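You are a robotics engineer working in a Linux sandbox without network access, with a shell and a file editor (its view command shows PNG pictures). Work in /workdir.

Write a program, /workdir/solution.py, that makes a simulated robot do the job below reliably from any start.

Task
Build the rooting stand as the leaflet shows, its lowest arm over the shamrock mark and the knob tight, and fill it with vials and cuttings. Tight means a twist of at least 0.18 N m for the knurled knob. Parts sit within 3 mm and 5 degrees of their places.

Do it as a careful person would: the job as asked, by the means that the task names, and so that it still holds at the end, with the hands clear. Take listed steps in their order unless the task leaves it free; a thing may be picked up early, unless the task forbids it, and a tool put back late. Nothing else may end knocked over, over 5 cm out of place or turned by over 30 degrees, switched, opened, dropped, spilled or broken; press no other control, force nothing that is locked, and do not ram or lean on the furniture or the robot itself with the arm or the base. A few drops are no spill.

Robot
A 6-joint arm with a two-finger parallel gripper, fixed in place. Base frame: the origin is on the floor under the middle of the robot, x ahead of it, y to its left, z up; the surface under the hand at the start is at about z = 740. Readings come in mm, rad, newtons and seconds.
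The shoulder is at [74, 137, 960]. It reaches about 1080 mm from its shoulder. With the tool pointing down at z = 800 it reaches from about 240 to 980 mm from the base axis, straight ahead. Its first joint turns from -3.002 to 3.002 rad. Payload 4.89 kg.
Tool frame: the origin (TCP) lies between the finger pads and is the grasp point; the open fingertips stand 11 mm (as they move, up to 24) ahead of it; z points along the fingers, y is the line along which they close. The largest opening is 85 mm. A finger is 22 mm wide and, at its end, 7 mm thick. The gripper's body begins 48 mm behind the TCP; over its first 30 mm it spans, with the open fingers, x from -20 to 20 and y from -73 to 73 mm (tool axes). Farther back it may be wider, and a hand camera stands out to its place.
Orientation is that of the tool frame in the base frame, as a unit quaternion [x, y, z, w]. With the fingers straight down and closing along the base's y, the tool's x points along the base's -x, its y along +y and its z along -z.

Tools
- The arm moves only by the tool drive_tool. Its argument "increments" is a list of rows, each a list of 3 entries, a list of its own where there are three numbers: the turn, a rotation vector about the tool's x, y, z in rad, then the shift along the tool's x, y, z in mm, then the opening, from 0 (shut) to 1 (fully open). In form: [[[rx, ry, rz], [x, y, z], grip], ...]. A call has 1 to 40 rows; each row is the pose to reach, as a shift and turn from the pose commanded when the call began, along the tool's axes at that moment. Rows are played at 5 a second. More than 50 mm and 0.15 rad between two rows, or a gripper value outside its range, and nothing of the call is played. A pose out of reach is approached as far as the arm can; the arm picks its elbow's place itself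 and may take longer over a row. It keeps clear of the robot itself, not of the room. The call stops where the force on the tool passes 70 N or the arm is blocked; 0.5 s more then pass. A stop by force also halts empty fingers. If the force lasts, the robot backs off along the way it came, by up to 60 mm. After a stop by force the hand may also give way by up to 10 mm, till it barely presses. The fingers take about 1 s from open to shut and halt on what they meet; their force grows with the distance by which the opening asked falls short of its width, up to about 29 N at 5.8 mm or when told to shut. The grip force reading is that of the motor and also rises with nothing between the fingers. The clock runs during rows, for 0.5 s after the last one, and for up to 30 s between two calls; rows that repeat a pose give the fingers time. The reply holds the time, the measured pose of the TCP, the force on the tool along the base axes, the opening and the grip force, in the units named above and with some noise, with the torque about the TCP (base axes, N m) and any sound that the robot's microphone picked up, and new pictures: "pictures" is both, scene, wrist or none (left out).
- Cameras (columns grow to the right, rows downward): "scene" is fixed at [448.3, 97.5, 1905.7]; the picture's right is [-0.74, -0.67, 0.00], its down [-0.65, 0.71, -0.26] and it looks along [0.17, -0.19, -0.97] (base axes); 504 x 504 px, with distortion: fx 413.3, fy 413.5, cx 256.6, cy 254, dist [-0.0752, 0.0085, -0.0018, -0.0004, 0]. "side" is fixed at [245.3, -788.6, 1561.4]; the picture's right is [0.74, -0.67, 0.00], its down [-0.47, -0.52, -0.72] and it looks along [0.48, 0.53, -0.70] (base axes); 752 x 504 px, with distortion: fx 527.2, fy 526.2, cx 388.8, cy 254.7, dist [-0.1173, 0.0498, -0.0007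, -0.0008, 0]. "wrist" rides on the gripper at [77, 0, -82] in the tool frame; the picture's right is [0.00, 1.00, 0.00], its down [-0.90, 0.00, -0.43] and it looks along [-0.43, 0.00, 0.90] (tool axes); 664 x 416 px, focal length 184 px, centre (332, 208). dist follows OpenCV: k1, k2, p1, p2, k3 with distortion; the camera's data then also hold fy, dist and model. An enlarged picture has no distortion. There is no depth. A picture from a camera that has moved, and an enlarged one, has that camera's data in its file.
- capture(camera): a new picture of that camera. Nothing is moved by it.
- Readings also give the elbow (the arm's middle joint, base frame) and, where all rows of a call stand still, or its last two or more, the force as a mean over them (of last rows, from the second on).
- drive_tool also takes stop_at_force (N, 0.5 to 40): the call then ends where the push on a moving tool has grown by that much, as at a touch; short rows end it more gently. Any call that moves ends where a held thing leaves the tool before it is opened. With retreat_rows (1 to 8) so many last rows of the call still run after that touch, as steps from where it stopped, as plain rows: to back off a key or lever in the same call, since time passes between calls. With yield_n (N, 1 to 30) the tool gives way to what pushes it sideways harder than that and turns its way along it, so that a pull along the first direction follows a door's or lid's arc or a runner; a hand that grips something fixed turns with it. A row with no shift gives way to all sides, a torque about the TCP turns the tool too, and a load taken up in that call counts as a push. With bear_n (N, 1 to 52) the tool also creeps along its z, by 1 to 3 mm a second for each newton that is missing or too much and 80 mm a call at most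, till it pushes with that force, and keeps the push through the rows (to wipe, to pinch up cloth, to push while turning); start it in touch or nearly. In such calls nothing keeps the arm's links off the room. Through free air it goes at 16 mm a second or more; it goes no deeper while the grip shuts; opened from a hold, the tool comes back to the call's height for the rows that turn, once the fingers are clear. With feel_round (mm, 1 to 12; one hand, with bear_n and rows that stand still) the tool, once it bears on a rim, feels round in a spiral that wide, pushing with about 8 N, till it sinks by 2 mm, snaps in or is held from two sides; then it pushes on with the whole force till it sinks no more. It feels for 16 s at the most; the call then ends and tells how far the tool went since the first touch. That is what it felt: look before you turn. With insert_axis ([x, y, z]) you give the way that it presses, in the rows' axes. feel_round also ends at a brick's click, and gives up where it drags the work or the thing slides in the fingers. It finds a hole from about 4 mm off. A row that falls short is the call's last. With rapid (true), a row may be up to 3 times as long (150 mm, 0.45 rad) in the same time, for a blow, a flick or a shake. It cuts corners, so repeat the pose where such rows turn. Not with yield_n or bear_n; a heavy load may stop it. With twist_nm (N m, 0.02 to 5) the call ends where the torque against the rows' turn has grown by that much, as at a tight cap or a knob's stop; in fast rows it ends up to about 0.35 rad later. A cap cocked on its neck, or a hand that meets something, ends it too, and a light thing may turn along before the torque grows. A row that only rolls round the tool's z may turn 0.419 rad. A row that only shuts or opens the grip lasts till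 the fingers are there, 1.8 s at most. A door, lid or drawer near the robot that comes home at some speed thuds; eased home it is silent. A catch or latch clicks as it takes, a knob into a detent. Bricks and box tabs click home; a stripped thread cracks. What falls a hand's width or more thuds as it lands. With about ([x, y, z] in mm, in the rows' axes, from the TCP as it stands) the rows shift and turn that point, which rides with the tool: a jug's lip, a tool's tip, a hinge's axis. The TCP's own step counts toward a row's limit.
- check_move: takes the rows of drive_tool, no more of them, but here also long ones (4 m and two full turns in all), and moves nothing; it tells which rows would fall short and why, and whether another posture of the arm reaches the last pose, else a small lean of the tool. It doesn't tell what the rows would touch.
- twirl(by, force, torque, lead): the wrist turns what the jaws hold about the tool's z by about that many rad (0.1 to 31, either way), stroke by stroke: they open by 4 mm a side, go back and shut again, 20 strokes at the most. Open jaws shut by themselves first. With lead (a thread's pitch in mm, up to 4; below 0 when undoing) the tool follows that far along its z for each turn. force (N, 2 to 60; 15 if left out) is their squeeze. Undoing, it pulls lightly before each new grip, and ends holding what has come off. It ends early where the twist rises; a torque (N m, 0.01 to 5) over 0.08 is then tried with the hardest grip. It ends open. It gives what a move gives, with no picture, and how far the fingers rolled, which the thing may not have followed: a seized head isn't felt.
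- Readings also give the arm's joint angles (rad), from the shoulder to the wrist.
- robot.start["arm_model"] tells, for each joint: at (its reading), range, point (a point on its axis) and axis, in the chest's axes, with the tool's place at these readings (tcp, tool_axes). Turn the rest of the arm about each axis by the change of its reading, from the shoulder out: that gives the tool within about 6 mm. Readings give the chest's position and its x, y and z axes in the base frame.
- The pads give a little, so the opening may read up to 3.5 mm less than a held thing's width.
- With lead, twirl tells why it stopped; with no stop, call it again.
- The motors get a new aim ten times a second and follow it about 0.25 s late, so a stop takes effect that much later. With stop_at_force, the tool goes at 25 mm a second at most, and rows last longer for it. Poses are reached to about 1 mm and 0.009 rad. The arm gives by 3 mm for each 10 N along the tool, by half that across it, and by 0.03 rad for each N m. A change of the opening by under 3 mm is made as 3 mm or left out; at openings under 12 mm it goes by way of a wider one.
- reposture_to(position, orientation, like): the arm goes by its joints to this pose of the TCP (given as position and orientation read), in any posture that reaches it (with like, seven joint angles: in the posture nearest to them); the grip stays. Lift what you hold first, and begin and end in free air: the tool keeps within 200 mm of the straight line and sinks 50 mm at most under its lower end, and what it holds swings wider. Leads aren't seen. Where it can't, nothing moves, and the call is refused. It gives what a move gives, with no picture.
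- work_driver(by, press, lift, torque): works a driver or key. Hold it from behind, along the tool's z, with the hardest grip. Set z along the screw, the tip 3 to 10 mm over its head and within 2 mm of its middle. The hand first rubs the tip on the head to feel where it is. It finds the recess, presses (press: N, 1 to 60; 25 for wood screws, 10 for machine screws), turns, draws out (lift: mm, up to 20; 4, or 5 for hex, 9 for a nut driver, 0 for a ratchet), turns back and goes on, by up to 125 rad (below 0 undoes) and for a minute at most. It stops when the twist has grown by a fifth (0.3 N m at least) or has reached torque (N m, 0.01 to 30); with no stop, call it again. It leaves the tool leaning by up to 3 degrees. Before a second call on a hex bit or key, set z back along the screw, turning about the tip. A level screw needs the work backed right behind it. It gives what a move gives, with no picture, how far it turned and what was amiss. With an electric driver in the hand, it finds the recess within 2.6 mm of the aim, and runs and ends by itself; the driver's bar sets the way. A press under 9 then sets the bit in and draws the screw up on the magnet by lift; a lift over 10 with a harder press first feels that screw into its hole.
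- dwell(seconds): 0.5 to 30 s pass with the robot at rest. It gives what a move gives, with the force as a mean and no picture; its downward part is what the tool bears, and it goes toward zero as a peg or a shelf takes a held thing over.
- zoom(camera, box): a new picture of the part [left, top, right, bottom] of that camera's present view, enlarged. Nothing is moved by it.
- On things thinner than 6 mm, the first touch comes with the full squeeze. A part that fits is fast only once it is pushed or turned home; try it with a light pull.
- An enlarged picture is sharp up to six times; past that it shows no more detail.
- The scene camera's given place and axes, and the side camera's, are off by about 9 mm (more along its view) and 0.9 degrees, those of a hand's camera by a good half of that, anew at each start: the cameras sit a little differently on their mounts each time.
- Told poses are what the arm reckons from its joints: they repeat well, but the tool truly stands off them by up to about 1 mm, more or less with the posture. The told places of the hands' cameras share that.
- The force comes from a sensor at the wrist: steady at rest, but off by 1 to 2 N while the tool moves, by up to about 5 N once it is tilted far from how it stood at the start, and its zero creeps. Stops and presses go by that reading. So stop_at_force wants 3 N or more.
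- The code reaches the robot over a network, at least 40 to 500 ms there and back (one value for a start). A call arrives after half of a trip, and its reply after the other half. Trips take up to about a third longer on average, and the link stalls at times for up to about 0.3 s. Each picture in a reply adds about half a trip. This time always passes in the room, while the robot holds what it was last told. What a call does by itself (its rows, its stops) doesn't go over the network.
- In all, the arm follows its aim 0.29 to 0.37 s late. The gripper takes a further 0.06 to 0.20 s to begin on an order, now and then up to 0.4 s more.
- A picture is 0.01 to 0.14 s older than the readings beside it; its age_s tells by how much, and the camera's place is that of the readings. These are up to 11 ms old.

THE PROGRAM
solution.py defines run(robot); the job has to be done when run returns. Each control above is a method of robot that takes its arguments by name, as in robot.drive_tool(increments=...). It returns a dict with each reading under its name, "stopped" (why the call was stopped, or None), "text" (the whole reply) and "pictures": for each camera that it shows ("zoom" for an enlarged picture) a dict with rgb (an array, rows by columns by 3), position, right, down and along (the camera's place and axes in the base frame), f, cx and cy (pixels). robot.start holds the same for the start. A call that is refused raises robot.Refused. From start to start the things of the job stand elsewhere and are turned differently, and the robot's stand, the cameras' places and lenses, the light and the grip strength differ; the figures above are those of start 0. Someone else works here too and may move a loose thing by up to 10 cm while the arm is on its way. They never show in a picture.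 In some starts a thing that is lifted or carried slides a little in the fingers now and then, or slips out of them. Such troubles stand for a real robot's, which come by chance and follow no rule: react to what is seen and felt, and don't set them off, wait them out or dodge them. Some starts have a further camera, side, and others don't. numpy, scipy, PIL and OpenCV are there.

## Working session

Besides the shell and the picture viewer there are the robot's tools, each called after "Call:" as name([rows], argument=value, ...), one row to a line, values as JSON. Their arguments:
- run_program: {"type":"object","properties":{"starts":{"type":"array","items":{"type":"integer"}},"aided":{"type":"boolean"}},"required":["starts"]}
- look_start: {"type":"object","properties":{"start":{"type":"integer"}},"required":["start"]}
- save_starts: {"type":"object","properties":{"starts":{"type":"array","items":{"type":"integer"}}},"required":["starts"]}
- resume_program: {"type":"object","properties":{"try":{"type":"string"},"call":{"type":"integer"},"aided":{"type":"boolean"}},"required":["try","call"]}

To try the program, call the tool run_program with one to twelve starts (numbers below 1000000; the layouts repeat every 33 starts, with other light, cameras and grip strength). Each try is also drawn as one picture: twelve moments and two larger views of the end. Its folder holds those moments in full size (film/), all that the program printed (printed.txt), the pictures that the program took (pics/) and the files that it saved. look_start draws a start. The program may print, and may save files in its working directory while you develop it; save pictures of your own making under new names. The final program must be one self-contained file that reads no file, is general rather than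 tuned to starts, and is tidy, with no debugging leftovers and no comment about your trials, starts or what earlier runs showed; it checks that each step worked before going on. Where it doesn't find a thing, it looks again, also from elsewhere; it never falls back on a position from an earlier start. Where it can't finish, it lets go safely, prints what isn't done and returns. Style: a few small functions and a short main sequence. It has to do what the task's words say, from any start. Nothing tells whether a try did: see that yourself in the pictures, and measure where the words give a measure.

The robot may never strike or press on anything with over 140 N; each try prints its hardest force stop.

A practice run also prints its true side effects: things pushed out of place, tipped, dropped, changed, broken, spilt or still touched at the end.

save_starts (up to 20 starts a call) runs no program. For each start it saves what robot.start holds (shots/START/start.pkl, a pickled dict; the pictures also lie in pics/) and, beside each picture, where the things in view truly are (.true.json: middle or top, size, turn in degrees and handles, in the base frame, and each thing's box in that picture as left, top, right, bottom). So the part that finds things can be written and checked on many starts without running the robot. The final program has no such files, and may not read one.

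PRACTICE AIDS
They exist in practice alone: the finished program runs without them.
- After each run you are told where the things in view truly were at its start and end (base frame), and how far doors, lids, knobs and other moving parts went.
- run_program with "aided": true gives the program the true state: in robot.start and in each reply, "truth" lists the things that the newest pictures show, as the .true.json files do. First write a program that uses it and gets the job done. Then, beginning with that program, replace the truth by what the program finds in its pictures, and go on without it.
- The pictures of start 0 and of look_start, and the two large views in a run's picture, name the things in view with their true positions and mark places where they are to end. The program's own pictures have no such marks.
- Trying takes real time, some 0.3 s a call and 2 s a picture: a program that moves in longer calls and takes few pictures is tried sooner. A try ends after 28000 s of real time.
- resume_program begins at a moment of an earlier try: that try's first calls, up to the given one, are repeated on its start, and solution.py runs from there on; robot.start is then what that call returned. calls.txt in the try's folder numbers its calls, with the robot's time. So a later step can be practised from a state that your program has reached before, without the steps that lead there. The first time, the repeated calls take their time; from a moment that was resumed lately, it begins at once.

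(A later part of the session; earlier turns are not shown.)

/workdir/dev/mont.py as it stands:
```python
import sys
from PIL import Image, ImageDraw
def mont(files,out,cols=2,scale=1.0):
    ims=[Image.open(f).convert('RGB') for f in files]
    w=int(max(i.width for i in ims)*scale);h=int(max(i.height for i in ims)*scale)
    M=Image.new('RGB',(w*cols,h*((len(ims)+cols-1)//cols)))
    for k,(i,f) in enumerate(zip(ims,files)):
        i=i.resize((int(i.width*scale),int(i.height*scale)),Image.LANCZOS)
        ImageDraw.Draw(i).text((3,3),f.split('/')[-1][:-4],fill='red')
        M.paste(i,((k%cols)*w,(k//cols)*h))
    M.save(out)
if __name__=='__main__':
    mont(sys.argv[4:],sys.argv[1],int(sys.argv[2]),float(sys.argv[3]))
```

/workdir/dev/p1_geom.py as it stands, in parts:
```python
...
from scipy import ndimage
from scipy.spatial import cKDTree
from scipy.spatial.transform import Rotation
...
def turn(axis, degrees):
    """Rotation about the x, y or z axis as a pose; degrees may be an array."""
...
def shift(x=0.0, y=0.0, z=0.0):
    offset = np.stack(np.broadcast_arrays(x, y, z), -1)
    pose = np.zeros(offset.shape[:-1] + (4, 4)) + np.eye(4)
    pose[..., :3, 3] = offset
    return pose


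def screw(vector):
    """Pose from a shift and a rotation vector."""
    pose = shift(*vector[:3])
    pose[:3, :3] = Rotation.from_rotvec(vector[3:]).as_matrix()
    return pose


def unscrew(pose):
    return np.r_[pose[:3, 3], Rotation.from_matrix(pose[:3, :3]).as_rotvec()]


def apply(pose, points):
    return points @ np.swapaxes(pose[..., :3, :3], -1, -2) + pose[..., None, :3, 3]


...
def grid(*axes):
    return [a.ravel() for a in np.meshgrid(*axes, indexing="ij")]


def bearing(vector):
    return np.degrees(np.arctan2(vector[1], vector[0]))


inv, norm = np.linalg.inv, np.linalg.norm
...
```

View /workdir/pics/a.png

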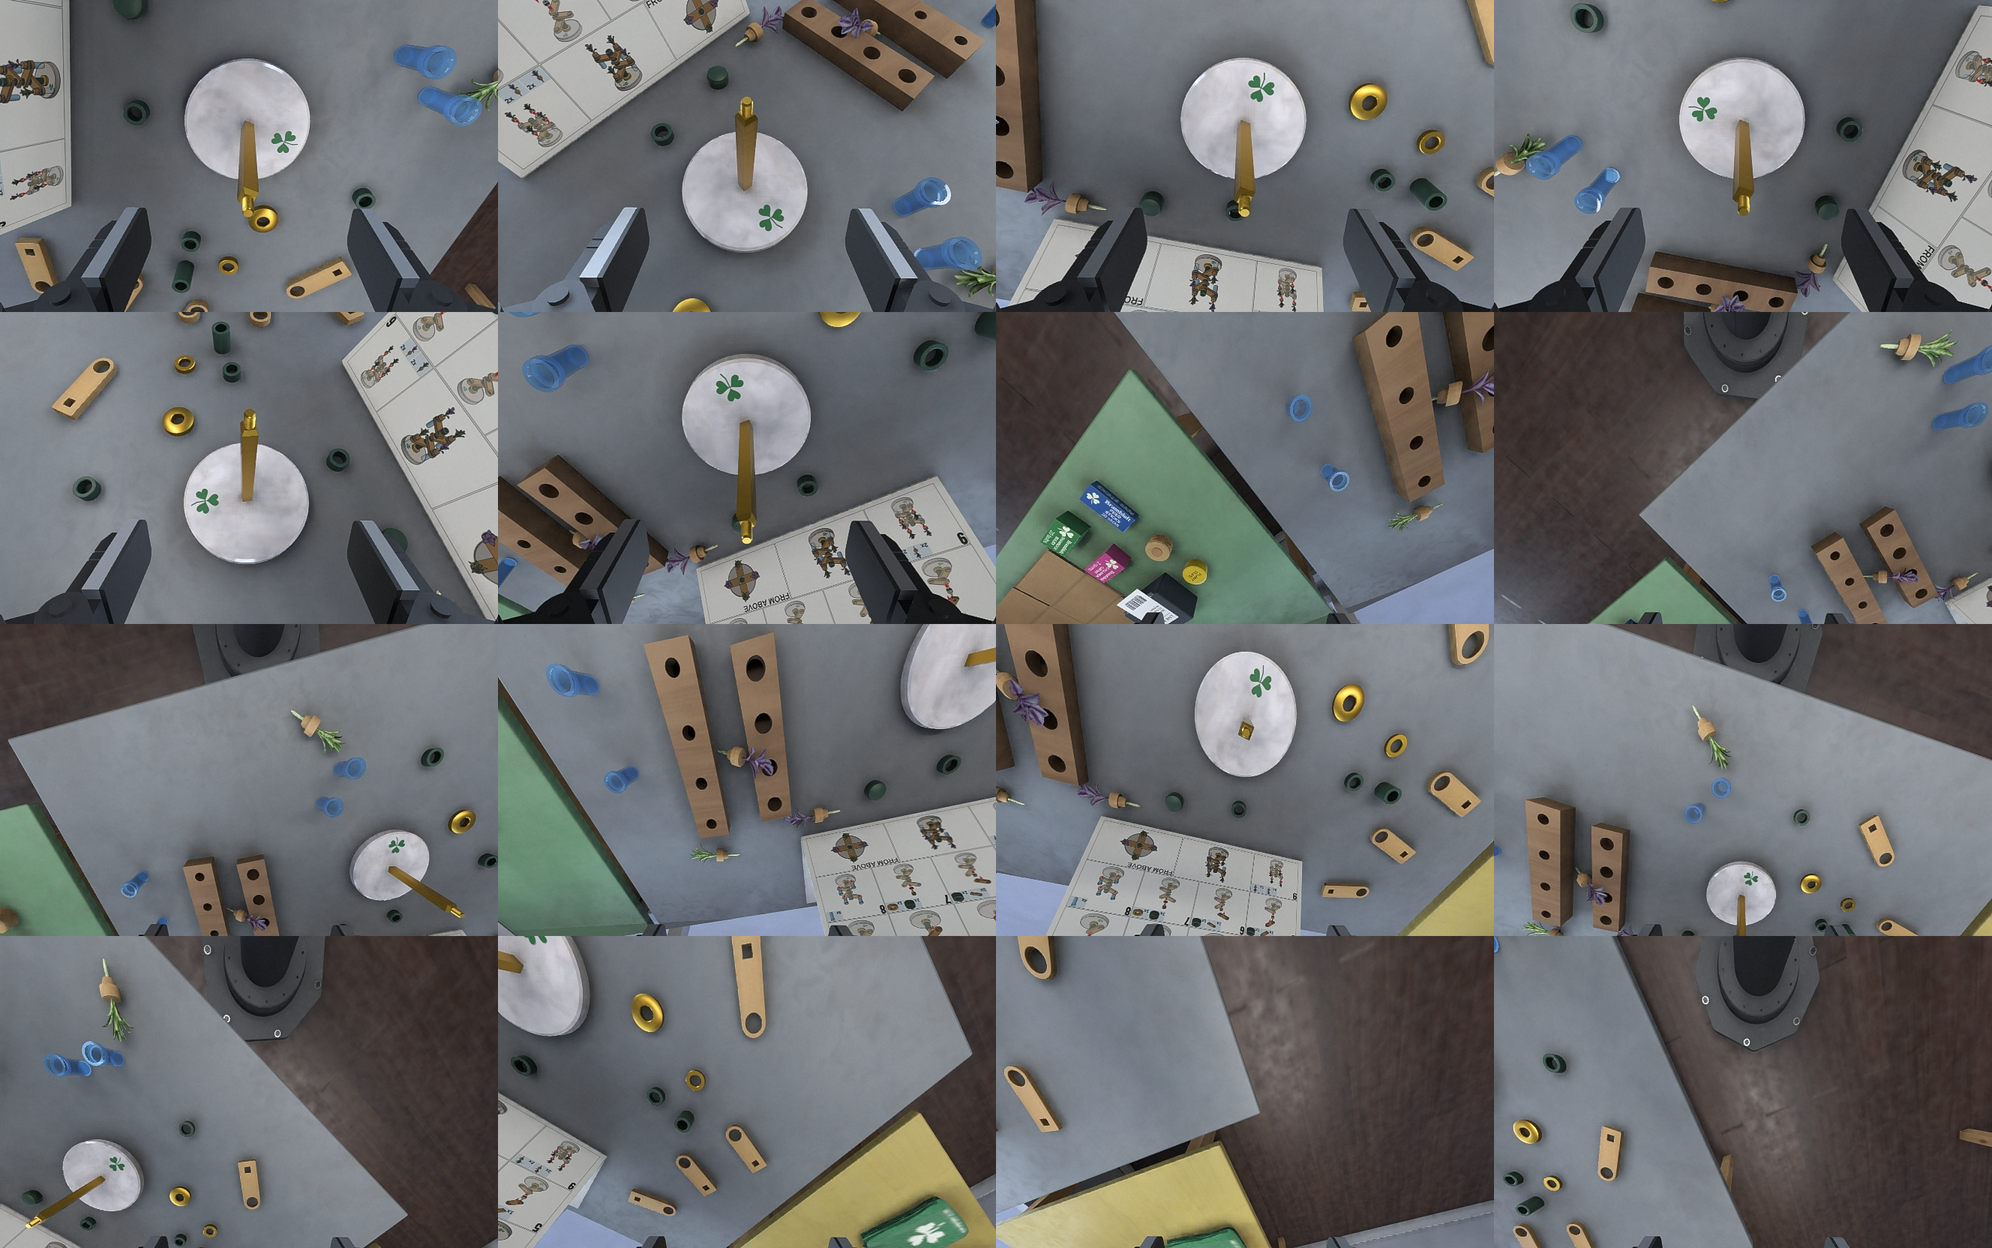

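View /workdir/pics/b.png

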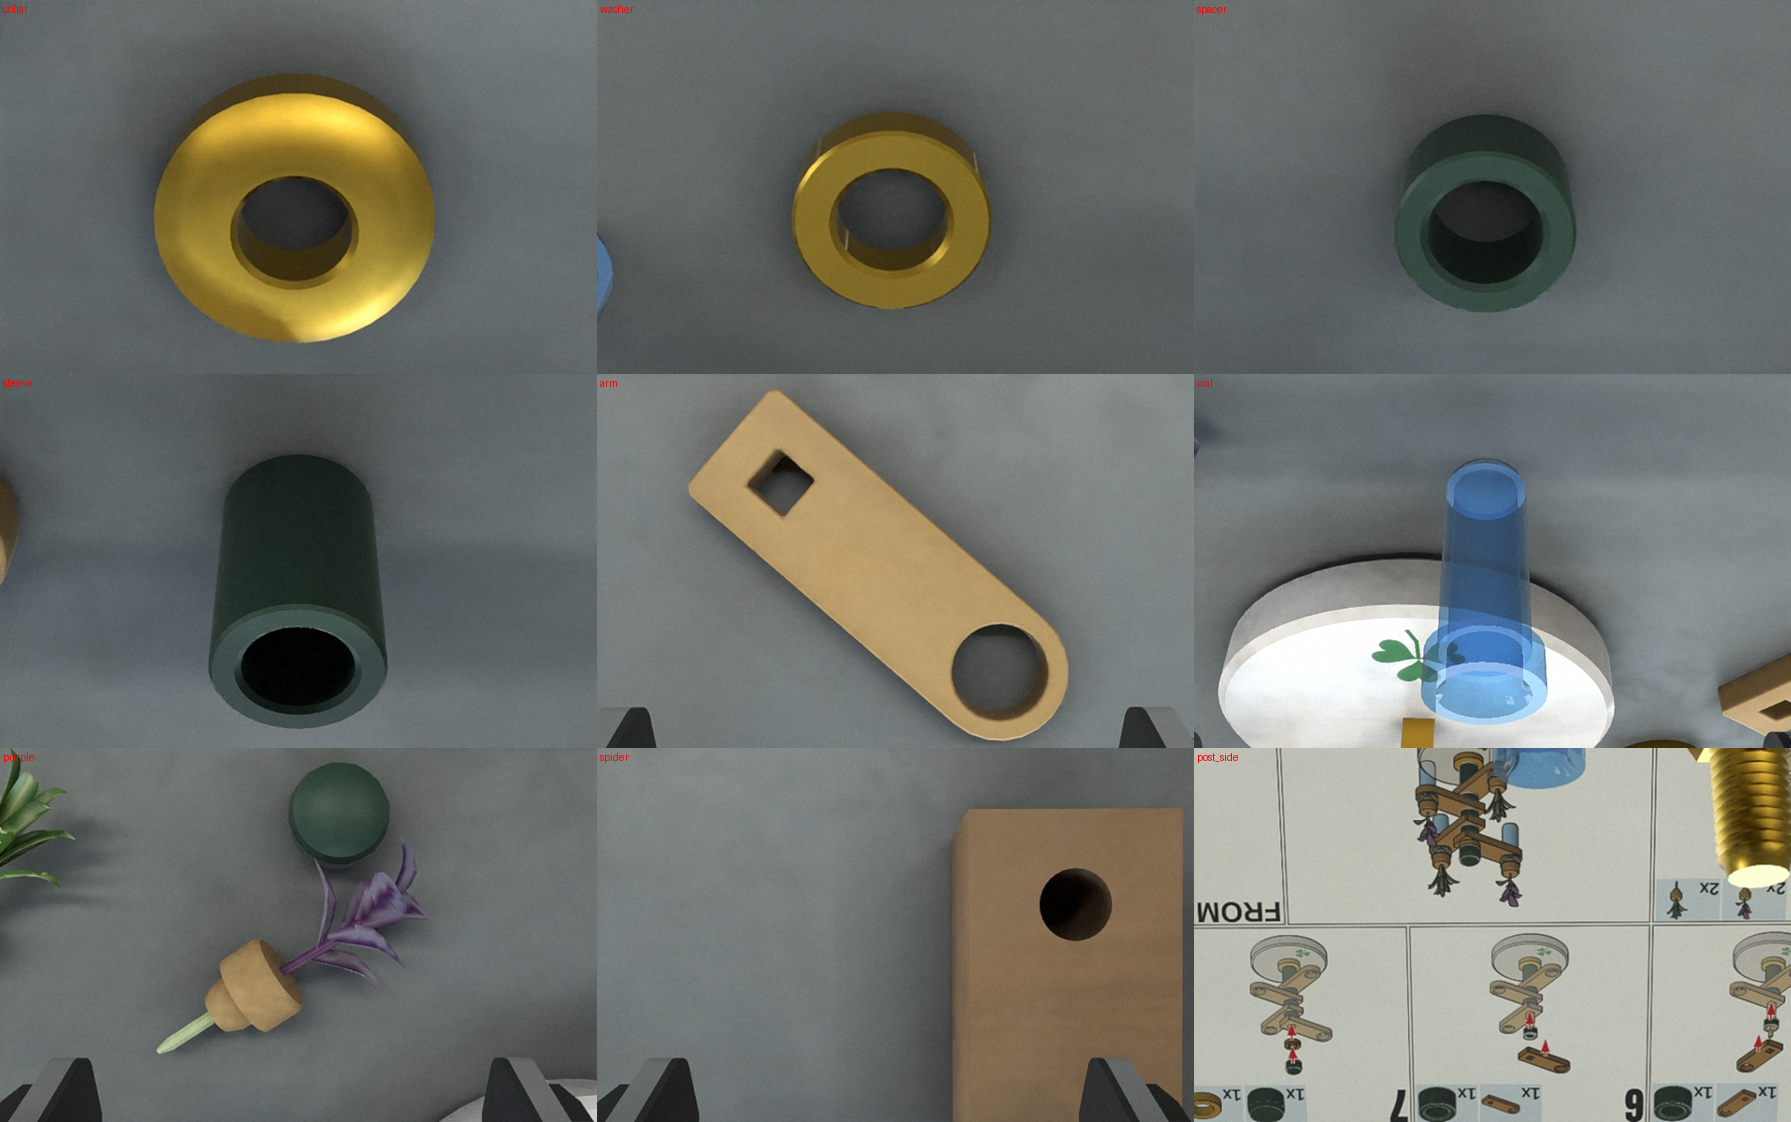

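```bash
cd /workdir && python3 - <<'E'
import pickle,json
d=pickle.load(open('runs/008_start4/views.pkl','rb'))
for t in d['start']['truth']: print(t)
print({k:v for k,v in d['start'].items() if k not in('truth','text','arm_model')})
E
cd runs/005_start0 && python3 ../../dev/mont.py ../../pics/b.png 2 1.2 foot.png post_top.png post_side_full.png racks.png; python3 -c "import cv2,scipy,numpy;print(cv2.__version__,scipy.__version__,numpy.__version__)"
```

```text
{'name': 'marble foot', 'centre': [388.0, 552.0, 838.0], 'size': [150.0, 150.0, 196.0], 'yaw': -54.0, 'tilt': 0, 'foot_top_z': [740.0, 936.0]}
{'name': 'foot collar', 'centre': [244.0, 609.0, 746.0], 'size': [44.0, 44.0, 12.0], 'yaw': -2.0, 'tilt': 0, 'foot_top_z': [740.0, 752.0]}
{'name': 'long sleeve', 'centre': [221.0, 766.0, 760.0], 'size': [28.0, 28.0, 40.0], 'yaw': 163.0, 'tilt': 0, 'foot_top_z': [740.0, 780.0]}
{'name': 'oak arm', 'centre': [113.0, 834.0, 746.0], 'size': [111.0, 36.0, 12.0], 'yaw': -60.0, 'tilt': 0, 'foot_top_z': [740.0, 752.0]}
{'name': 'spacer ring', 'centre': [205.0, 467.0, 748.0], 'size': [28.0, 28.0, 16.0], 'yaw': -103.0, 'tilt': 0, 'foot_top_z': [740.0, 756.0]}
{'name': 'oak arm', 'centre': [92.0, 592.0, 746.0], 'size': [111.0, 36.0, 12.0], 'yaw': 94.0, 'tilt': 0, 'foot_top_z': [740.0, 752.0]}
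{'name': 'spacer ring', 'centre': [466.0, 664.0, 748.0], 'size': [28.0, 28.0, 16.0], 'yaw': 80.0, 'tilt': 0, 'foot_top_z': [740.0, 756.0]}
{'name': 'oak arm', 'centre': [226.0, 890.0, 746.0], 'size': [111.0, 36.0, 12.0], 'yaw': -63.0, 'tilt': 0, 'foot_top_z': [740.0, 752.0]}
{'name': 'spacer ring', 'centre': [265.0, 723.0, 748.0], 'size': [28.0, 28.0, 16.0], 'yaw': 48.0, 'tilt': 0, 'foot_top_z': [740.0, 756.0]}
{'name': 'oak arm', 'centre': [343.0, 966.0, 746.0], 'size': [111.0, 36.0, 12.0], 'yaw': 148.0, 'tilt': 0, 'foot_top_z': [740.0, 752.0]}
{'name': 'top washer', 'centre': [191.0, 702.0, 744.0], 'size': [32.0, 32.0, 9.0], 'yaw': 83.0, 'tilt': 0, 'foot_top_z': [740.0, 749.0]}
{'name': 'blue vial', 'centre': [305.0, 346.0, 776.0], 'size': [30.0, 29.0, 72.0], 'yaw': 163.0, 'tilt': 0, 'foot_top_z': [740.0, 812.0]}
{'name': 'spider plantlet', 'centre': [282.0, 273.0, 757.0], 'size': [45.0, 48.0, 103.0], 'yaw': 16.0, 'tilt': 82, 'foot_top_z': [719.0, 795.0]}
{'name': 'blue vial', 'centre': [366.0, 357.0, 776.0], 'size': [30.0, 29.0, 72.0], 'yaw': 135.0, 'tilt': 0, 'foot_top_z': [740.0, 812.0]}
{'name': 'purple cutting', 'centre': [644.0, 362.0, 770.0], 'size': [49.0, 42.0, 102.0], 'yaw': -135.0, 'tilt': 58, 'foot_top_z': [716.0, 824.0]}
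{'name': 'blue vial', 'centre': [773.0, 215.0, 776.0], 'size': [30.0, 29.0, 72.0], 'yaw': 156.0, 'tilt': 0, 'foot_top_z': [740.0, 812.0]}
{'stopped': None, 'clock': 0.0, 'position': [336.5, 550.7, 1093.1], 'orientation': [0.0, 1.0, 0.0, 0.0], 'force': [0.0, 0.0, 0.0], 'wrist_torque': [0.0, 0.0, 0.0], 'width': 85.1, 'finger_force': 0.0, 'joint angles': [0.887, 0.264, 0.0, 1.396, 1.66, 1.571, 0.887], 'elbow': [125.2, 91.1, 1370.2], 'chest position': [0.1, -0.2, 959.9], 'chest axes': [[1.0, 0.0, 0.0], [0.0, 1.0, 0.0], [0.0, 0.0, 1.0]]}
4.12.0 1.16.1 2.3.5
```

View /workdir/pics/b.png

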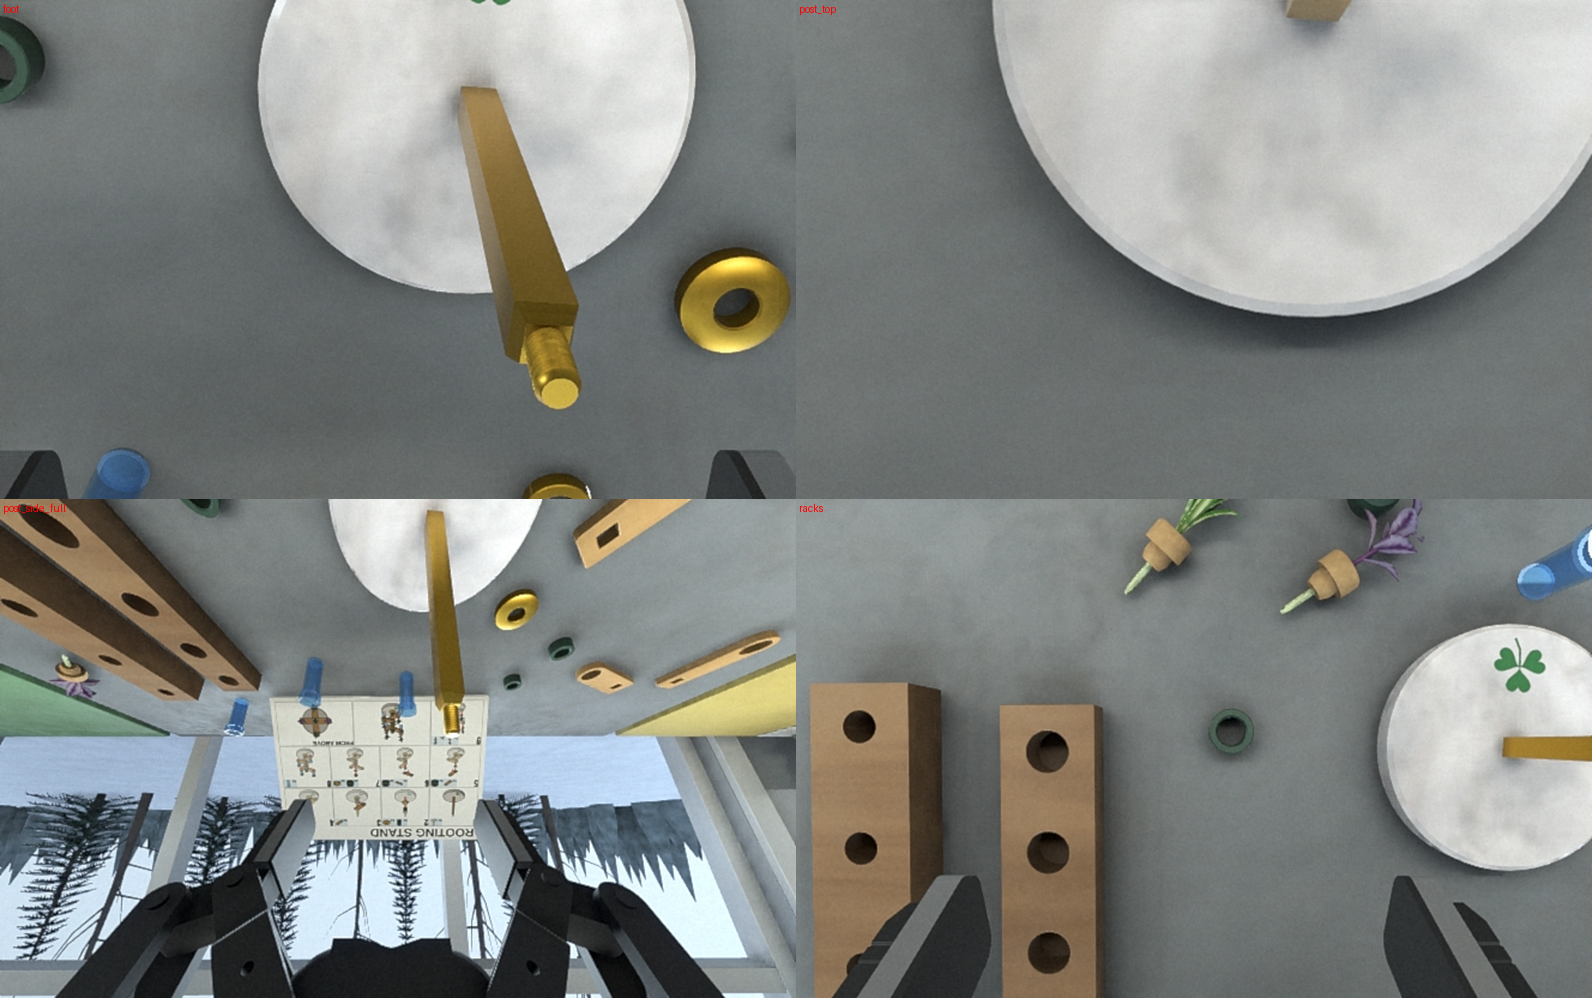

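```bash
cd /workdir && sed -i 's/^from scipy.spatial import cKDTree$/from scipy.spatial import ConvexHull, cKDTree/' dev/p1_geom.py && cat > dev/p2_shapes.py <<'E'


# ---------------------------------------------------------------- the things

def circle(radius, z, x=0.0, first=0, last=360):
    angle = np.radians(np.arange(first, last + 1e-6, 10))
    return np.c_[x + radius * np.cos(angle), radius * np.sin(angle), np.full(len(angle), z)]


def oblong(half_x, half_y, z):
    return np.array([[1, 1, 0], [-1, 1, 0], [-1, -1, 0], [1, -1, 0], [1, 1, 0]]) * [half_x, half_y, 0] + [0.0, 0.0, z]


def lathe(*profile):
    return [circle(radius, z) for radius, z in profile]


def along(loop, spacing):
    """Evenly spaced points on a closed loop, and the loop's direction at each."""
    sides = np.diff(loop, axis=0)
    ends = np.cumsum(norm(sides, axis=1))
    count = int(np.clip(ends[-1] / spacing, 8, 120))
    way = (np.arange(count) + 0.5) * ends[-1] / count
    k = np.searchsorted(ends, way)
    heading = sides[k] / norm(sides[k], axis=1, keepdims=True)
    return loop[k + 1] - heading * (ends[k] - way)[:, None], heading


class Solid:
    """A convex piece of a thing, in one colour; a crisp one has a true outline."""

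    def __init__(self, colour, loops, crisp=True):
        self.colour, self.crisp, self.corners = colour, crisp, np.vstack(loops)
        self.faces = np.unique(ConvexHull(self.corners).equations.round(4), axis=0)
        self.low, self.high = self.corners.min(0), self.corners.max(0)

    def depth(self, points):
        """How far inside the points lie; negative outside."""
        return -(points @ self.faces[:, :3].T + self.faces[:, 3]).max(-1)

    def crossing(self, eye, points, margin):
        """Where the rays from eye enter the solid, 1 being at the points; infinite for a miss."""
        rate = (points - eye) @ self.faces[:, :3].T
        with np.errstate(divide="ignore", invalid="ignore"):
            reach = (margin - self.faces[:, :3] @ eye - self.faces[:, 3]) / rate
        enter, leave = np.where(rate < 0, reach, 0).max(1), np.where(rate >= 0, reach, np.inf).min(1)
        return np.where(enter < leave, enter, np.inf)

    def filling(self, spacing):
        """Points spread through the solid and over its surface."""
        steps = np.maximum(np.ceil((self.high - self.low) / spacing).astype(int), 1) + 1
        points = np.stack(grid(*map(np.linspace, self.low, self.high, steps)), -1)
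        points = points[self.depth(points) > -0.7 * spacing]
        for _ in range(3):
            beyond = points @ self.faces[:, :3].T + self.faces[:, 3]
            points = points - np.maximum(beyond.max(1), 0)[:, None] * self.faces[beyond.argmax(1), :3]
        return points


class Shape:
    """Solids and holes in a thing's own frame: z up, the origin under its middle."""

    def __init__(self, solids, holes=(), spacing=3.0):
        self.solids, self.holes, self.colour = solids, holes, solids[0].colour
        self.cloud = np.vstack([solid.filling(spacing) for solid in solids])
        self.low, self.high = self.cloud.min(0), self.cloud.max(0)
        self.middle, self.radius = (self.low + self.high) / 2, norm(self.high - self.low) / 2


def ring(colour, *profile):
    return Shape([Solid(colour, lathe(*profile))], [lathe((8.9, 1), (8.9, profile[-1][1] - 1))])


def cutting(colour):
    return Shape([Solid("wood", lathe((13, 0), (13, 14))), Solid("wood", lathe((7.5, -9), (9, 0))),
                  Solid("stem", lathe((2.3, -33), (2.3, -9))),
                  Solid(colour, lathe((3, 14), (20, 40), (22, 58), (10, 68)), crisp=False)])


def arm_outline(z):
    return np.vstack([circle(18, z, 75, -90, 90), oblong(18, 18, z)[1:3]])


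SHAPES = {
    "foot": Shape([Solid("marble", lathe((75, 0), (75, 23), (72, 26))),
                   Solid("brass", [oblong(6, 6, 26), oblong(6, 6, 176), oblong(4, 4, 182)]),
                   Solid("brass", lathe((4, 182), (4, 195), (3, 196)))], spacing=4.0),
    "collar": ring("brass", (22, 0), (22, 6.5), (19, 9.5), (15, 11.3), (10, 12)),
    "washer": ring("brass", (15, 0), (16, 1), (16, 8), (15, 9)),
    "sleeve": ring("green", (13, 0), (14, 1), (14, 39), (13, 40)),
    "spacer": ring("green", (13, 0), (14, 1), (14, 15), (13, 16)),
    "knob": Shape([Solid("green", lathe((15, 0), (15, 18), (12, 21), (5, 22)))]),
    "arm": Shape([Solid("wood", [arm_outline(0), arm_outline(12)])],
                 [[oblong(6.5, 6.5, 0.5), oblong(6.5, 6.5, 11.5)], [circle(13, 0.5, 75), circle(13, 11.5, 75)]]),
    "vial": Shape([Solid("blue", lathe((15, 60), (15, 72))), Solid("blue", lathe((12, 0), (12, 60)))]),
    "spider": cutting("leaf"),
    "purple": cutting("purple"),
    "rack": Shape([Solid("wood", [oblong(125, 23, 0), oblong(125, 23, 40)])], spacing=5.0),
}


class Thing:
    def __init__(self, kind, pose):
        self.kind, self.shape, self.pose, self.support = kind, SHAPES[kind], pose, 0.0

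    @property
    def middle(self):
        return apply(self.pose, self.shape.middle)[0]

    @property
    def cloud(self):
        return apply(self.pose, self.shape.cloud)

    def depth(self, points):
        return np.max([solid.depth(apply(inv(self.pose), points)) for solid in self.shape.solids], 0)
E
cat > dev/p3_see.py <<'E'


# ---------------------------------------------------------------- seeing

# Hue, its tolerance and the least saturation, all measured against the table's grey.
COLOURS = {"brass": (-78, 13, 0.30), "wood": (-57, 17, 0.18), "green": (-150, 28, 0.13), "blue": (137, 35, 0.13),
           "leaf": (-110, 25, 0.20), "stem": (-100, 30, 0.14), "purple": (48, 38, 0.12)}


def ramp(value, middle, width):
    return np.clip((value - middle) / width + 0.5, 0, 1)


def tint(rgb):
    level = np.log(rgb + np.float32(4))
    return np.stack([level[..., 0] - level[..., 1], level[..., 2] - level[..., 1], level[..., 1]], -1)


class Camera:
    """The hand camera's place on the tool, and how it sees the table's grey."""

    def __init__(self):
        self.mount = shift(76.7, 0, -81.6) @ turn("y", -25.5) @ turn("z", 90)
        self.grey = np.array([0.0, 0.0, 4.8])


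class View:
    """A picture with the tool's pose and the fingers' opening at that moment."""

    def __init__(self, picture, camera, tool, width):
        self.rgb = cv2.GaussianBlur(picture["rgb"], (0, 0), 0.9)
        self.focal, self.centre = picture["f"], np.array([picture["cx"], picture["cy"]])
        self.camera, self.tool, self.fingers = camera, tool, finger_solids(width)

    @property
    def pose(self):
        return self.tool @ self.camera.mount

    def project(self, points):
        """Pixels and depths of points."""
        local = (points - self.pose[:3, 3]) @ self.pose[:3, :3]
        depth = np.maximum(local[..., 2], 1)
        return self.focal * local[..., :2] / depth[..., None] + self.centre + PIXEL_ORIGIN, depth

    def shows(self, points):
        """Which points lie in the picture and clear of the fingers."""
        pixels, depth = self.project(points)
        shown = (depth > 20) & ((pixels > 4) & (pixels < np.subtract(self.rgb.shape[1::-1], 5))).all(-1)
        for finger in self.fingers:
            corners = self.project(apply(self.tool, finger.corners))[0]
            sides = ConvexHull(corners).equations
            shown[shown] = (pixels[shown] @ sides[:, :2].T + sides[:, 2]).max(-1) > 0
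        return shown

    def sample(self, points):
        pixels = self.project(points)[0].astype(np.float32)
        return cv2.remap(self.rgb, pixels, None, cv2.INTER_LINEAR, borderMode=cv2.BORDER_REPLICATE).astype(np.float32)

    def likeness(self, rgb, colour):
        """From 0 to 1: how well pixels match a named colour."""
        red, blue, light = np.moveaxis(tint(rgb) - self.camera.grey, -1, 0)
        saturation = np.hypot(red, blue)
        if colour == "table":
            return ramp(-saturation, -0.13, 0.08) * ramp(-abs(light + 0.15), -0.6, 0.2)
        if colour == "marble":
            return ramp(-saturation, -0.2, 0.1) * ramp(light, 0.2, 0.3)
        hue, tolerance, least = COLOURS[colour]
        off = abs((np.degrees(np.arctan2(blue, red)) - hue + 180) % 360 - 180)
        return ramp(saturation, least, 0.8 * least) * ramp(-off, -tolerance, 0.6 * tolerance)


PIXEL_ORIGIN = -0.5


def fingertip(width):
    """How far the fingertips stand ahead of the TCP."""
    return np.sqrt(57.15 ** 2 - (width / 2 - 5.1) ** 2) - 32.6


def finger_solids(width):
    tip = fingertip(width)
    return [Solid("", [oblong(13, 5.5, tip + 2) + [0, side * (width / 2 + 3.5), 0],
                       oblong(15, 10, tip - 45) + [0, side * (width / 2 + 8), 0],
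                       oblong(22, 25, -60) + [0, side * (width / 4 + 35), 0]]) for side in (-1, 1)]


def contours(shape, eye):
    """Loops that bound a shape seen from eye: each piece's points, outward normals and solid."""
    towards = shape.middle - eye
    across = np.linalg.svd(towards[None])[2][1:]
    pieces = []
    for solid in shape.solids:
        if solid.crisp:
            rays = solid.corners - eye
            flat = rays @ across.T / np.maximum(rays @ towards, 1)[:, None] * 1e5
            hull = cv2.convexHull(flat.astype(np.float32), returnPoints=False)[:, 0]
            pieces.append((solid.corners[np.r_[hull, hull[0]]], solid, None))
    for near, far in shape.holes:
        pieces += [(near, shape.solids[0], far), (far, shape.solids[0], near)]
    for loop, solid, other in pieces:
        points, heading = along(loop, 2.0)
        normals = np.cross(heading, points - eye)
        normals /= np.maximum(norm(normals, axis=1, keepdims=True), 1e-6)
        outward = np.sign(((points - loop.mean(0)) * normals).sum(1, keepdims=True))
        normals *= outward if other is None else -outward
        keep = abs((heading * (points - eye)).sum(1)) < 0.97 * norm(points - eye, axis=1)
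        if other is not None:
            through = eye + (points - eye) * (other[0, 2] - eye[2]) / (points[:, 2:] - eye[2])
            keep &= np.array([cv2.pointPolygonTest(other[:, :2].astype(np.float32), p, True) > -0.05
                              for p in through[:, :2]])
        for piece in shape.solids:
            if piece is not solid:
                entry = piece.crossing(eye, points, 0.7)
                keep &= entry > (1e6 if piece.colour == solid.colour else 1)
        yield points[keep], normals[keep], solid


def unhidden(view, points, others):
    """Which points no other thing hides."""
    eye, clear = view.pose[:3, 3], view.shows(points)
    rays = (points - eye) / norm(points - eye, axis=1, keepdims=True)
    for other in others:
        near = clear & (norm(np.cross(rays, other.middle - eye), axis=1) < other.shape.radius)
        if near.any():
            local = apply(inv(other.pose), np.vstack([eye, points[near]]))
            clear[near] = np.min([solid.crossing(local[0], local[1:], 0.7) for solid in other.shape.solids], 0) > 1
    return clear


def find_edges(view, points, normals, colour, reach):
    """How far out along the normals the colour ends, how sure that is, and a pixel's size."""
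    pixel = view.project(points)[1] / view.focal
    step = np.maximum(reach / 9, 0.8 * pixel)
    offsets = np.arange(-13, 14) * step[:, None]
    rgb = view.sample(points[:, None] + offsets[..., None] * normals[:, None])
    like = view.likeness(rgb, colour)
    slope = norm(rgb[:, 4:-2] - rgb[:, 2:-4], axis=-1)
    inside, outside = np.maximum(like[:, :-6], like[:, 1:-5]), np.minimum(like[:, 6:], like[:, 5:-1])
    gate = inside * (1 - (0.85 if colour in ("wood", "marble") else 1) * outside)
    window = np.exp(-0.5 * (offsets[:, 3:-3] / np.maximum(reach, 2.5 * pixel)[:, None]) ** 2)
    rows, best = np.arange(len(points)), (np.sqrt(slope) * gate * window)[:, 1:-1].argmax(1) + 1
    before, at, after = (slope[rows, best + k] for k in (-1, 0, 1))
    fraction = np.clip(0.5 * (after - before) / np.maximum(2 * at - before - after, 1e-3), -0.7, 0.7)
    return (best - 10 + fraction) * step, ramp(gate[rows, best], 0.25, 0.5) * ramp(at, 5, 6), pixel


def measure(thing, view, others, reach):
    """The thing's expected outline in a view against the picture: points, normals, offsets, sureness, pixel size."""
    found = [np.zeros((0, 9))]
    if view.project(thing.middle)[1] > 20:
        for points, normals, solid in contours(thing.shape, apply(inv(thing.pose), view.pose[:3, 3])[0]):
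            points, normals = apply(thing.pose, points), normals @ thing.pose[:3, :3].T
            seen = unhidden(view, points, others)
            if seen.any():
                edges = find_edges(view, points[seen], normals[seen], solid.colour, reach)
                found.append(np.column_stack([points[seen], normals[seen], *edges]))
    found = np.vstack(found)
    return found[:, :3], found[:, 3:6], *found[:, 6:].T


def leverage(frame, points, normals):
    """How far small shifts and turns about a frame's axes move points along their normals."""
    normals = normals @ frame[:3, :3]
    return np.c_[normals, np.cross(apply(inv(frame), points), normals)]


def solve(rows, offsets, sure, pixel, reach, slack, moved):
    """Robust least squares for the step that explains the offsets, held back by slack."""
    noise, step = 4 * np.hypot(0.5 * pixel, 0.1), np.zeros(len(slack))
    for scale in (0.7, 0.35, 0.2):
        misfit = (offsets - rows @ step) / np.maximum(scale * reach, 0.35 * noise)
        weighted = rows.T * sure / (1 + misfit ** 2) ** 2 / noise ** 2
        step = np.linalg.solve(weighted @ rows + np.diag(slack ** -2), weighted @ offsets - moved / slack ** 2)
    return step


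def agreement(offsets, sure, pixel):
    return (sure * np.exp(-0.5 * (offsets / np.hypot(pixel, 0.5)) ** 2)).sum() / max(len(sure), 25)


def fit(thing, views, slack, others=(), reaches=(8, 4, 2, 1), axes=None, held=False):
    """Moves a thing until its outline matches the views, and rates the match as its support.

    slack tells how freely it may shift (mm) and turn (degrees) about its middle, along the given axes or else
    those of the base. A held thing rides with the tool, and its pose is the one in the last view.
    """
    slack, moved = np.r_[slack[:3], np.radians(slack[3:])], np.zeros(6)
    for reach in (*reaches, reaches[-1]):
        frame, found = shift(*thing.middle), []
        frame[:3, :3] = np.eye(3) if axes is None else axes[:3, :3]
        for view in views:
            carry = view.tool @ inv(views[-1].tool) if held else np.eye(4)
            points, normals, *edges = measure(Thing(thing.kind, carry @ thing.pose), view, others, reach)
            found.append(np.column_stack([leverage(carry @ frame, points, normals), *edges]))
        found = np.vstack(found)
        step = solve(found[:, :6], *found[:, 6:].T, reach, slack, moved)
        thing.pose, moved = frame @ screw(step) @ inv(frame) @ thing.pose, moved + step
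    thing.support = agreement(*found[:, 6:].T)
    return thing


def calibrate(camera, foot, views):
    """Finds the camera's true place on the tool together with the foot's pose."""
    slack, moved = np.r_[[8] * 3, [0.02] * 3, 30, 30, 3, 1e-4, 1e-4, 0.5], np.zeros(12)
    for reach in (16, 12, 8, 5, 3, 2, 1, 1):
        found = []
        for view in views:
            points, normals, *edges = measure(foot, view, (), reach)
            found.append(np.column_stack([-leverage(view.pose, points, normals),
                                          leverage(foot.pose, points, normals), *edges]))
        found = np.vstack(found)
        step = solve(found[:, :12], *found[:, 12:].T, reach, slack, moved)
        camera.mount, foot.pose, moved = camera.mount @ screw(step[:6]), foot.pose @ screw(step[6:]), moved + step
    foot.support = agreement(*found[:, 12:].T)
E
cat > dev/dbg.py <<'E'
import pickle, time, sys, json
from PIL import Image
def overlay(view, things, reach=1.5, scale=2, others=(), crop=None, edges=True):
    im=cv2.resize(view.rgb,None,fx=scale,fy=scale,interpolation=cv2.INTER_CUBIC); allp=[]
    def dot(p,c,r=1): cv2.circle(im,tuple(np.round(((p+.5)*scale-.5)*8).astype(int).tolist()),int(r*8),c,-1,cv2.LINE_AA,3)
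    for t in things:
        P,N,off,sure,pix=measure(t,view,[o for o in others if o is not t],reach)
        if not len(P): continue
        a=view.project(P)[0]; b=view.project(P+off[:,None]*N)[0]; allp.append(a)
        for u,v,s in zip(a,b,sure):
            if edges and s>.3: dot(v,(0,255,255),.8)
            dot(u,(255,0,0) if s>.3 else (255,0,255),.8)
        if not edges: cv2.putText(im,'%s %.2f'%(t.kind,t.support),tuple((a.mean(0)*scale).astype(int).tolist()),0,.45,(255,255,0),1,cv2.LINE_AA)
    if crop is not None and allp:
        a=np.vstack(allp)*scale; lo=np.maximum(a.min(0)-crop,0).astype(int); hi=(a.max(0)+crop).astype(int); im=im[lo[1]:hi[1],lo[0]:hi[0]]
    return im
def sheet(ims,out,cols=3,maxw=2000):
    h=max(i.shape[0] for i in ims); w=max(i.shape[1] for i in ims)
    M=np.zeros((h*((len(ims)+cols-1)//cols),w*cols,3),np.uint8)
    for k,i in enumerate(ims): M[k//cols*h:k//cols*h+i.shape[0],k%cols*w:k%cols*w+i.shape[1]]=i
    im=Image.fromarray(M)
    if im.width>maxw: im=im.resize((maxw,int(im.height*maxw/im.width)),Image.LANCZOS)
    im.save(out)
E
cat > dev/t_cal.py <<'E'
for f in ('p1_geom','p2_shapes','p3_see','dbg'): exec(open(f'dev/{f}.py').read())
for s in (1,3,4,12,14,15,16,19):
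    d=pickle.load(open(f'runs/008_start{s}/views.pkl','rb'))
    for mode in ('tool','told'):
        cam=Camera(); V=[]
        for v in d['views']:
            if v['name']!='cal': continue
            p=v['pic']; C=np.eye(4); C[:3]=np.c_[p['right'],p['down'],p['along'],p['position']]
            V.append(View(p,cam,v['tool'] if mode=='tool' else C@inv(cam.mount),85))
        cam.grey=np.median(np.vstack([tint(v.rgb[:250:4,::4]).reshape(-1,3) for v in V]),0)
        t=[t for t in d['views'][4]['truth'] if t['name']=='marble foot'][0]
        foot=Thing('foot',shift(t['centre'][0]+4,t['centre'][1]-5,740)@turn('z',t['yaw']-90+10)); m0=cam.mount.copy()
        t0=time.time(); calibrate(cam,foot,V)
        rms=[]
        for v in V:
            P,N,off,sure,pix=measure(foot,v,(),1); k=(sure>.5)&(abs(off)<1.5); rms.append(np.sqrt(np.mean(off[k]**2)))
        u=unscrew(inv(m0)@cam.mount)
        print(s,mode,'sup %.2f'%foot.support,'dpos',(foot.pose[:3,3]-[*t['centre'][:2],740]).round(2),'yaw %.1f'%((bearing(foot.pose[:3,0])-t['yaw']+90+180)%360-180),'mount',u[:3].round(1),np.degrees(u[3:]).round(2),'rms',np.round(rms,2),'%.1fs'%(time.time()-t0))
    if s==4: sheet([overlay(v,[foot],scale=3,crop=25) for v in V],'pics/a.png')
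E
python3 dev/t_cal.py
```

```text
1 tool sup 0.79 dpos [-0.35  0.31  0.68] yaw 2.9 mount [ 3.9 -2.5 -3.4] [ 0.28 -0.05 -0.35] rms [0.53 0.56 0.56 0.59 0.49 0.35] 0.2s
1 told sup 0.80 dpos [-1.16  0.11  0.69] yaw 4.8 mount [ 3.8 -1.6 -3.2] [ 0.37 -0.01 -0.47] rms [0.44 0.45 0.53 0.58 0.48 0.37] 0.2s
3 tool sup 0.81 dpos [-0.59  0.94  0.37] yaw 3.3 mount [-1.9  3.2 -8.1] [-0.08  0.2  -0.68] rms [0.42 0.42 0.44 0.38 0.53 0.36] 0.2s
3 told sup 0.80 dpos [-0.46  1.22  0.53] yaw 2.9 mount [-1.9  4.2 -7.9] [ 0.01  0.2  -0.64] rms [0.41 0.42 0.41 0.37 0.44 0.37] 0.2s
4 tool sup 0.73 dpos [0.13 0.55 0.1 ] yaw -2.4 mount [-2.1  0.2 -5.3] [ 0.1   0.74 -0.42] rms [0.41 0.47 0.37 0.46 0.44 0.29] 0.2s
4 told sup 0.74 dpos [0.82 1.4  0.38] yaw -2.6 mount [-2.   0.4 -5. ] [ 0.07  0.67 -0.37] rms [0.36 0.36 0.31 0.45 0.45 0.31] 0.2s
12 tool sup 0.74 dpos [ 0.09 -0.13  0.41] yaw -2.4 mount [-8.3  3.9 -4.6] [-0.07 -0.21 -0.24] rms [0.36 0.38 0.4  0.37 0.4  0.35] 0.1s
12 told sup 0.74 dpos [ 1.03 -0.63  0.36] yaw -3.1 mount [-8.3  4.1 -4.4] [-0.04 -0.27 -0.2 ] rms [0.43 0.38 0.33 0.39 0.47 0.37] 0.1s
14 tool sup 0.78 dpos [0.46 0.71 0.22] yaw 7.9 mount [-0.5  1.5 -2.5] [-0.26  0.24 -0.42] rms [0.44 0.52 0.45 0.42 0.66 0.51] 0.1s
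14 told sup 0.77 dpos [1.22 0.8  0.53] yaw 7.4 mount [-0.6  1.3 -2.7] [-0.36  0.25 -0.55] rms [0.5  0.55 0.47 0.39 0.68 0.51] 0.1s
15 tool sup 0.79 dpos [-0.42 -0.59  0.97] yaw 3.9 mount [0.5 0.8 7.4] [ 0.19  0.15 -0.03] rms [0.39 0.54 0.41 0.41 0.58 0.45] 0.1s
15 told sup 0.79 dpos [-1.46 -0.52  0.62] yaw 4.8 mount [0.4 0.6 7.8] [ 0.11  0.15 -0.03] rms [0.43 0.49 0.39 0.44 0.59 0.4 ] 0.1s
16 tool sup 0.82 dpos [-0.62 -0.74  0.38] yaw 1.4 mount [ 1.   1.9 -1.9] [ 0.29 -0.84  0.27] rms [0.41 0.41 0.3  0.39 0.49 0.34] 0.1s
16 told sup 0.84 dpos [-0.16  0.31  0.01] yaw 1.7 mount [ 0.7  2.3 -1. ] [ 0.32 -0.8   0.11] rms [0.33 0.39 0.34 0.39 0.36 0.28] 0.1s
19 tool sup 0.77 dpos [0.38 0.32 0.33] yaw 2.1 mount [-0.5 -1.9 -4.3] [ 0.57 -0.22 -0.22] rms [0.35 0.51 0.37 0.33 0.42 0.41] 0.2s
19 told sup 0.77 dpos [0.66 0.57 0.13] yaw 1.6 mount [-0.6 -1.9 -4.1] [ 0.49 -0.22 -0.18] rms [0.33 0.54 0.39 0.34 0.43 0.42] 0.2s
```

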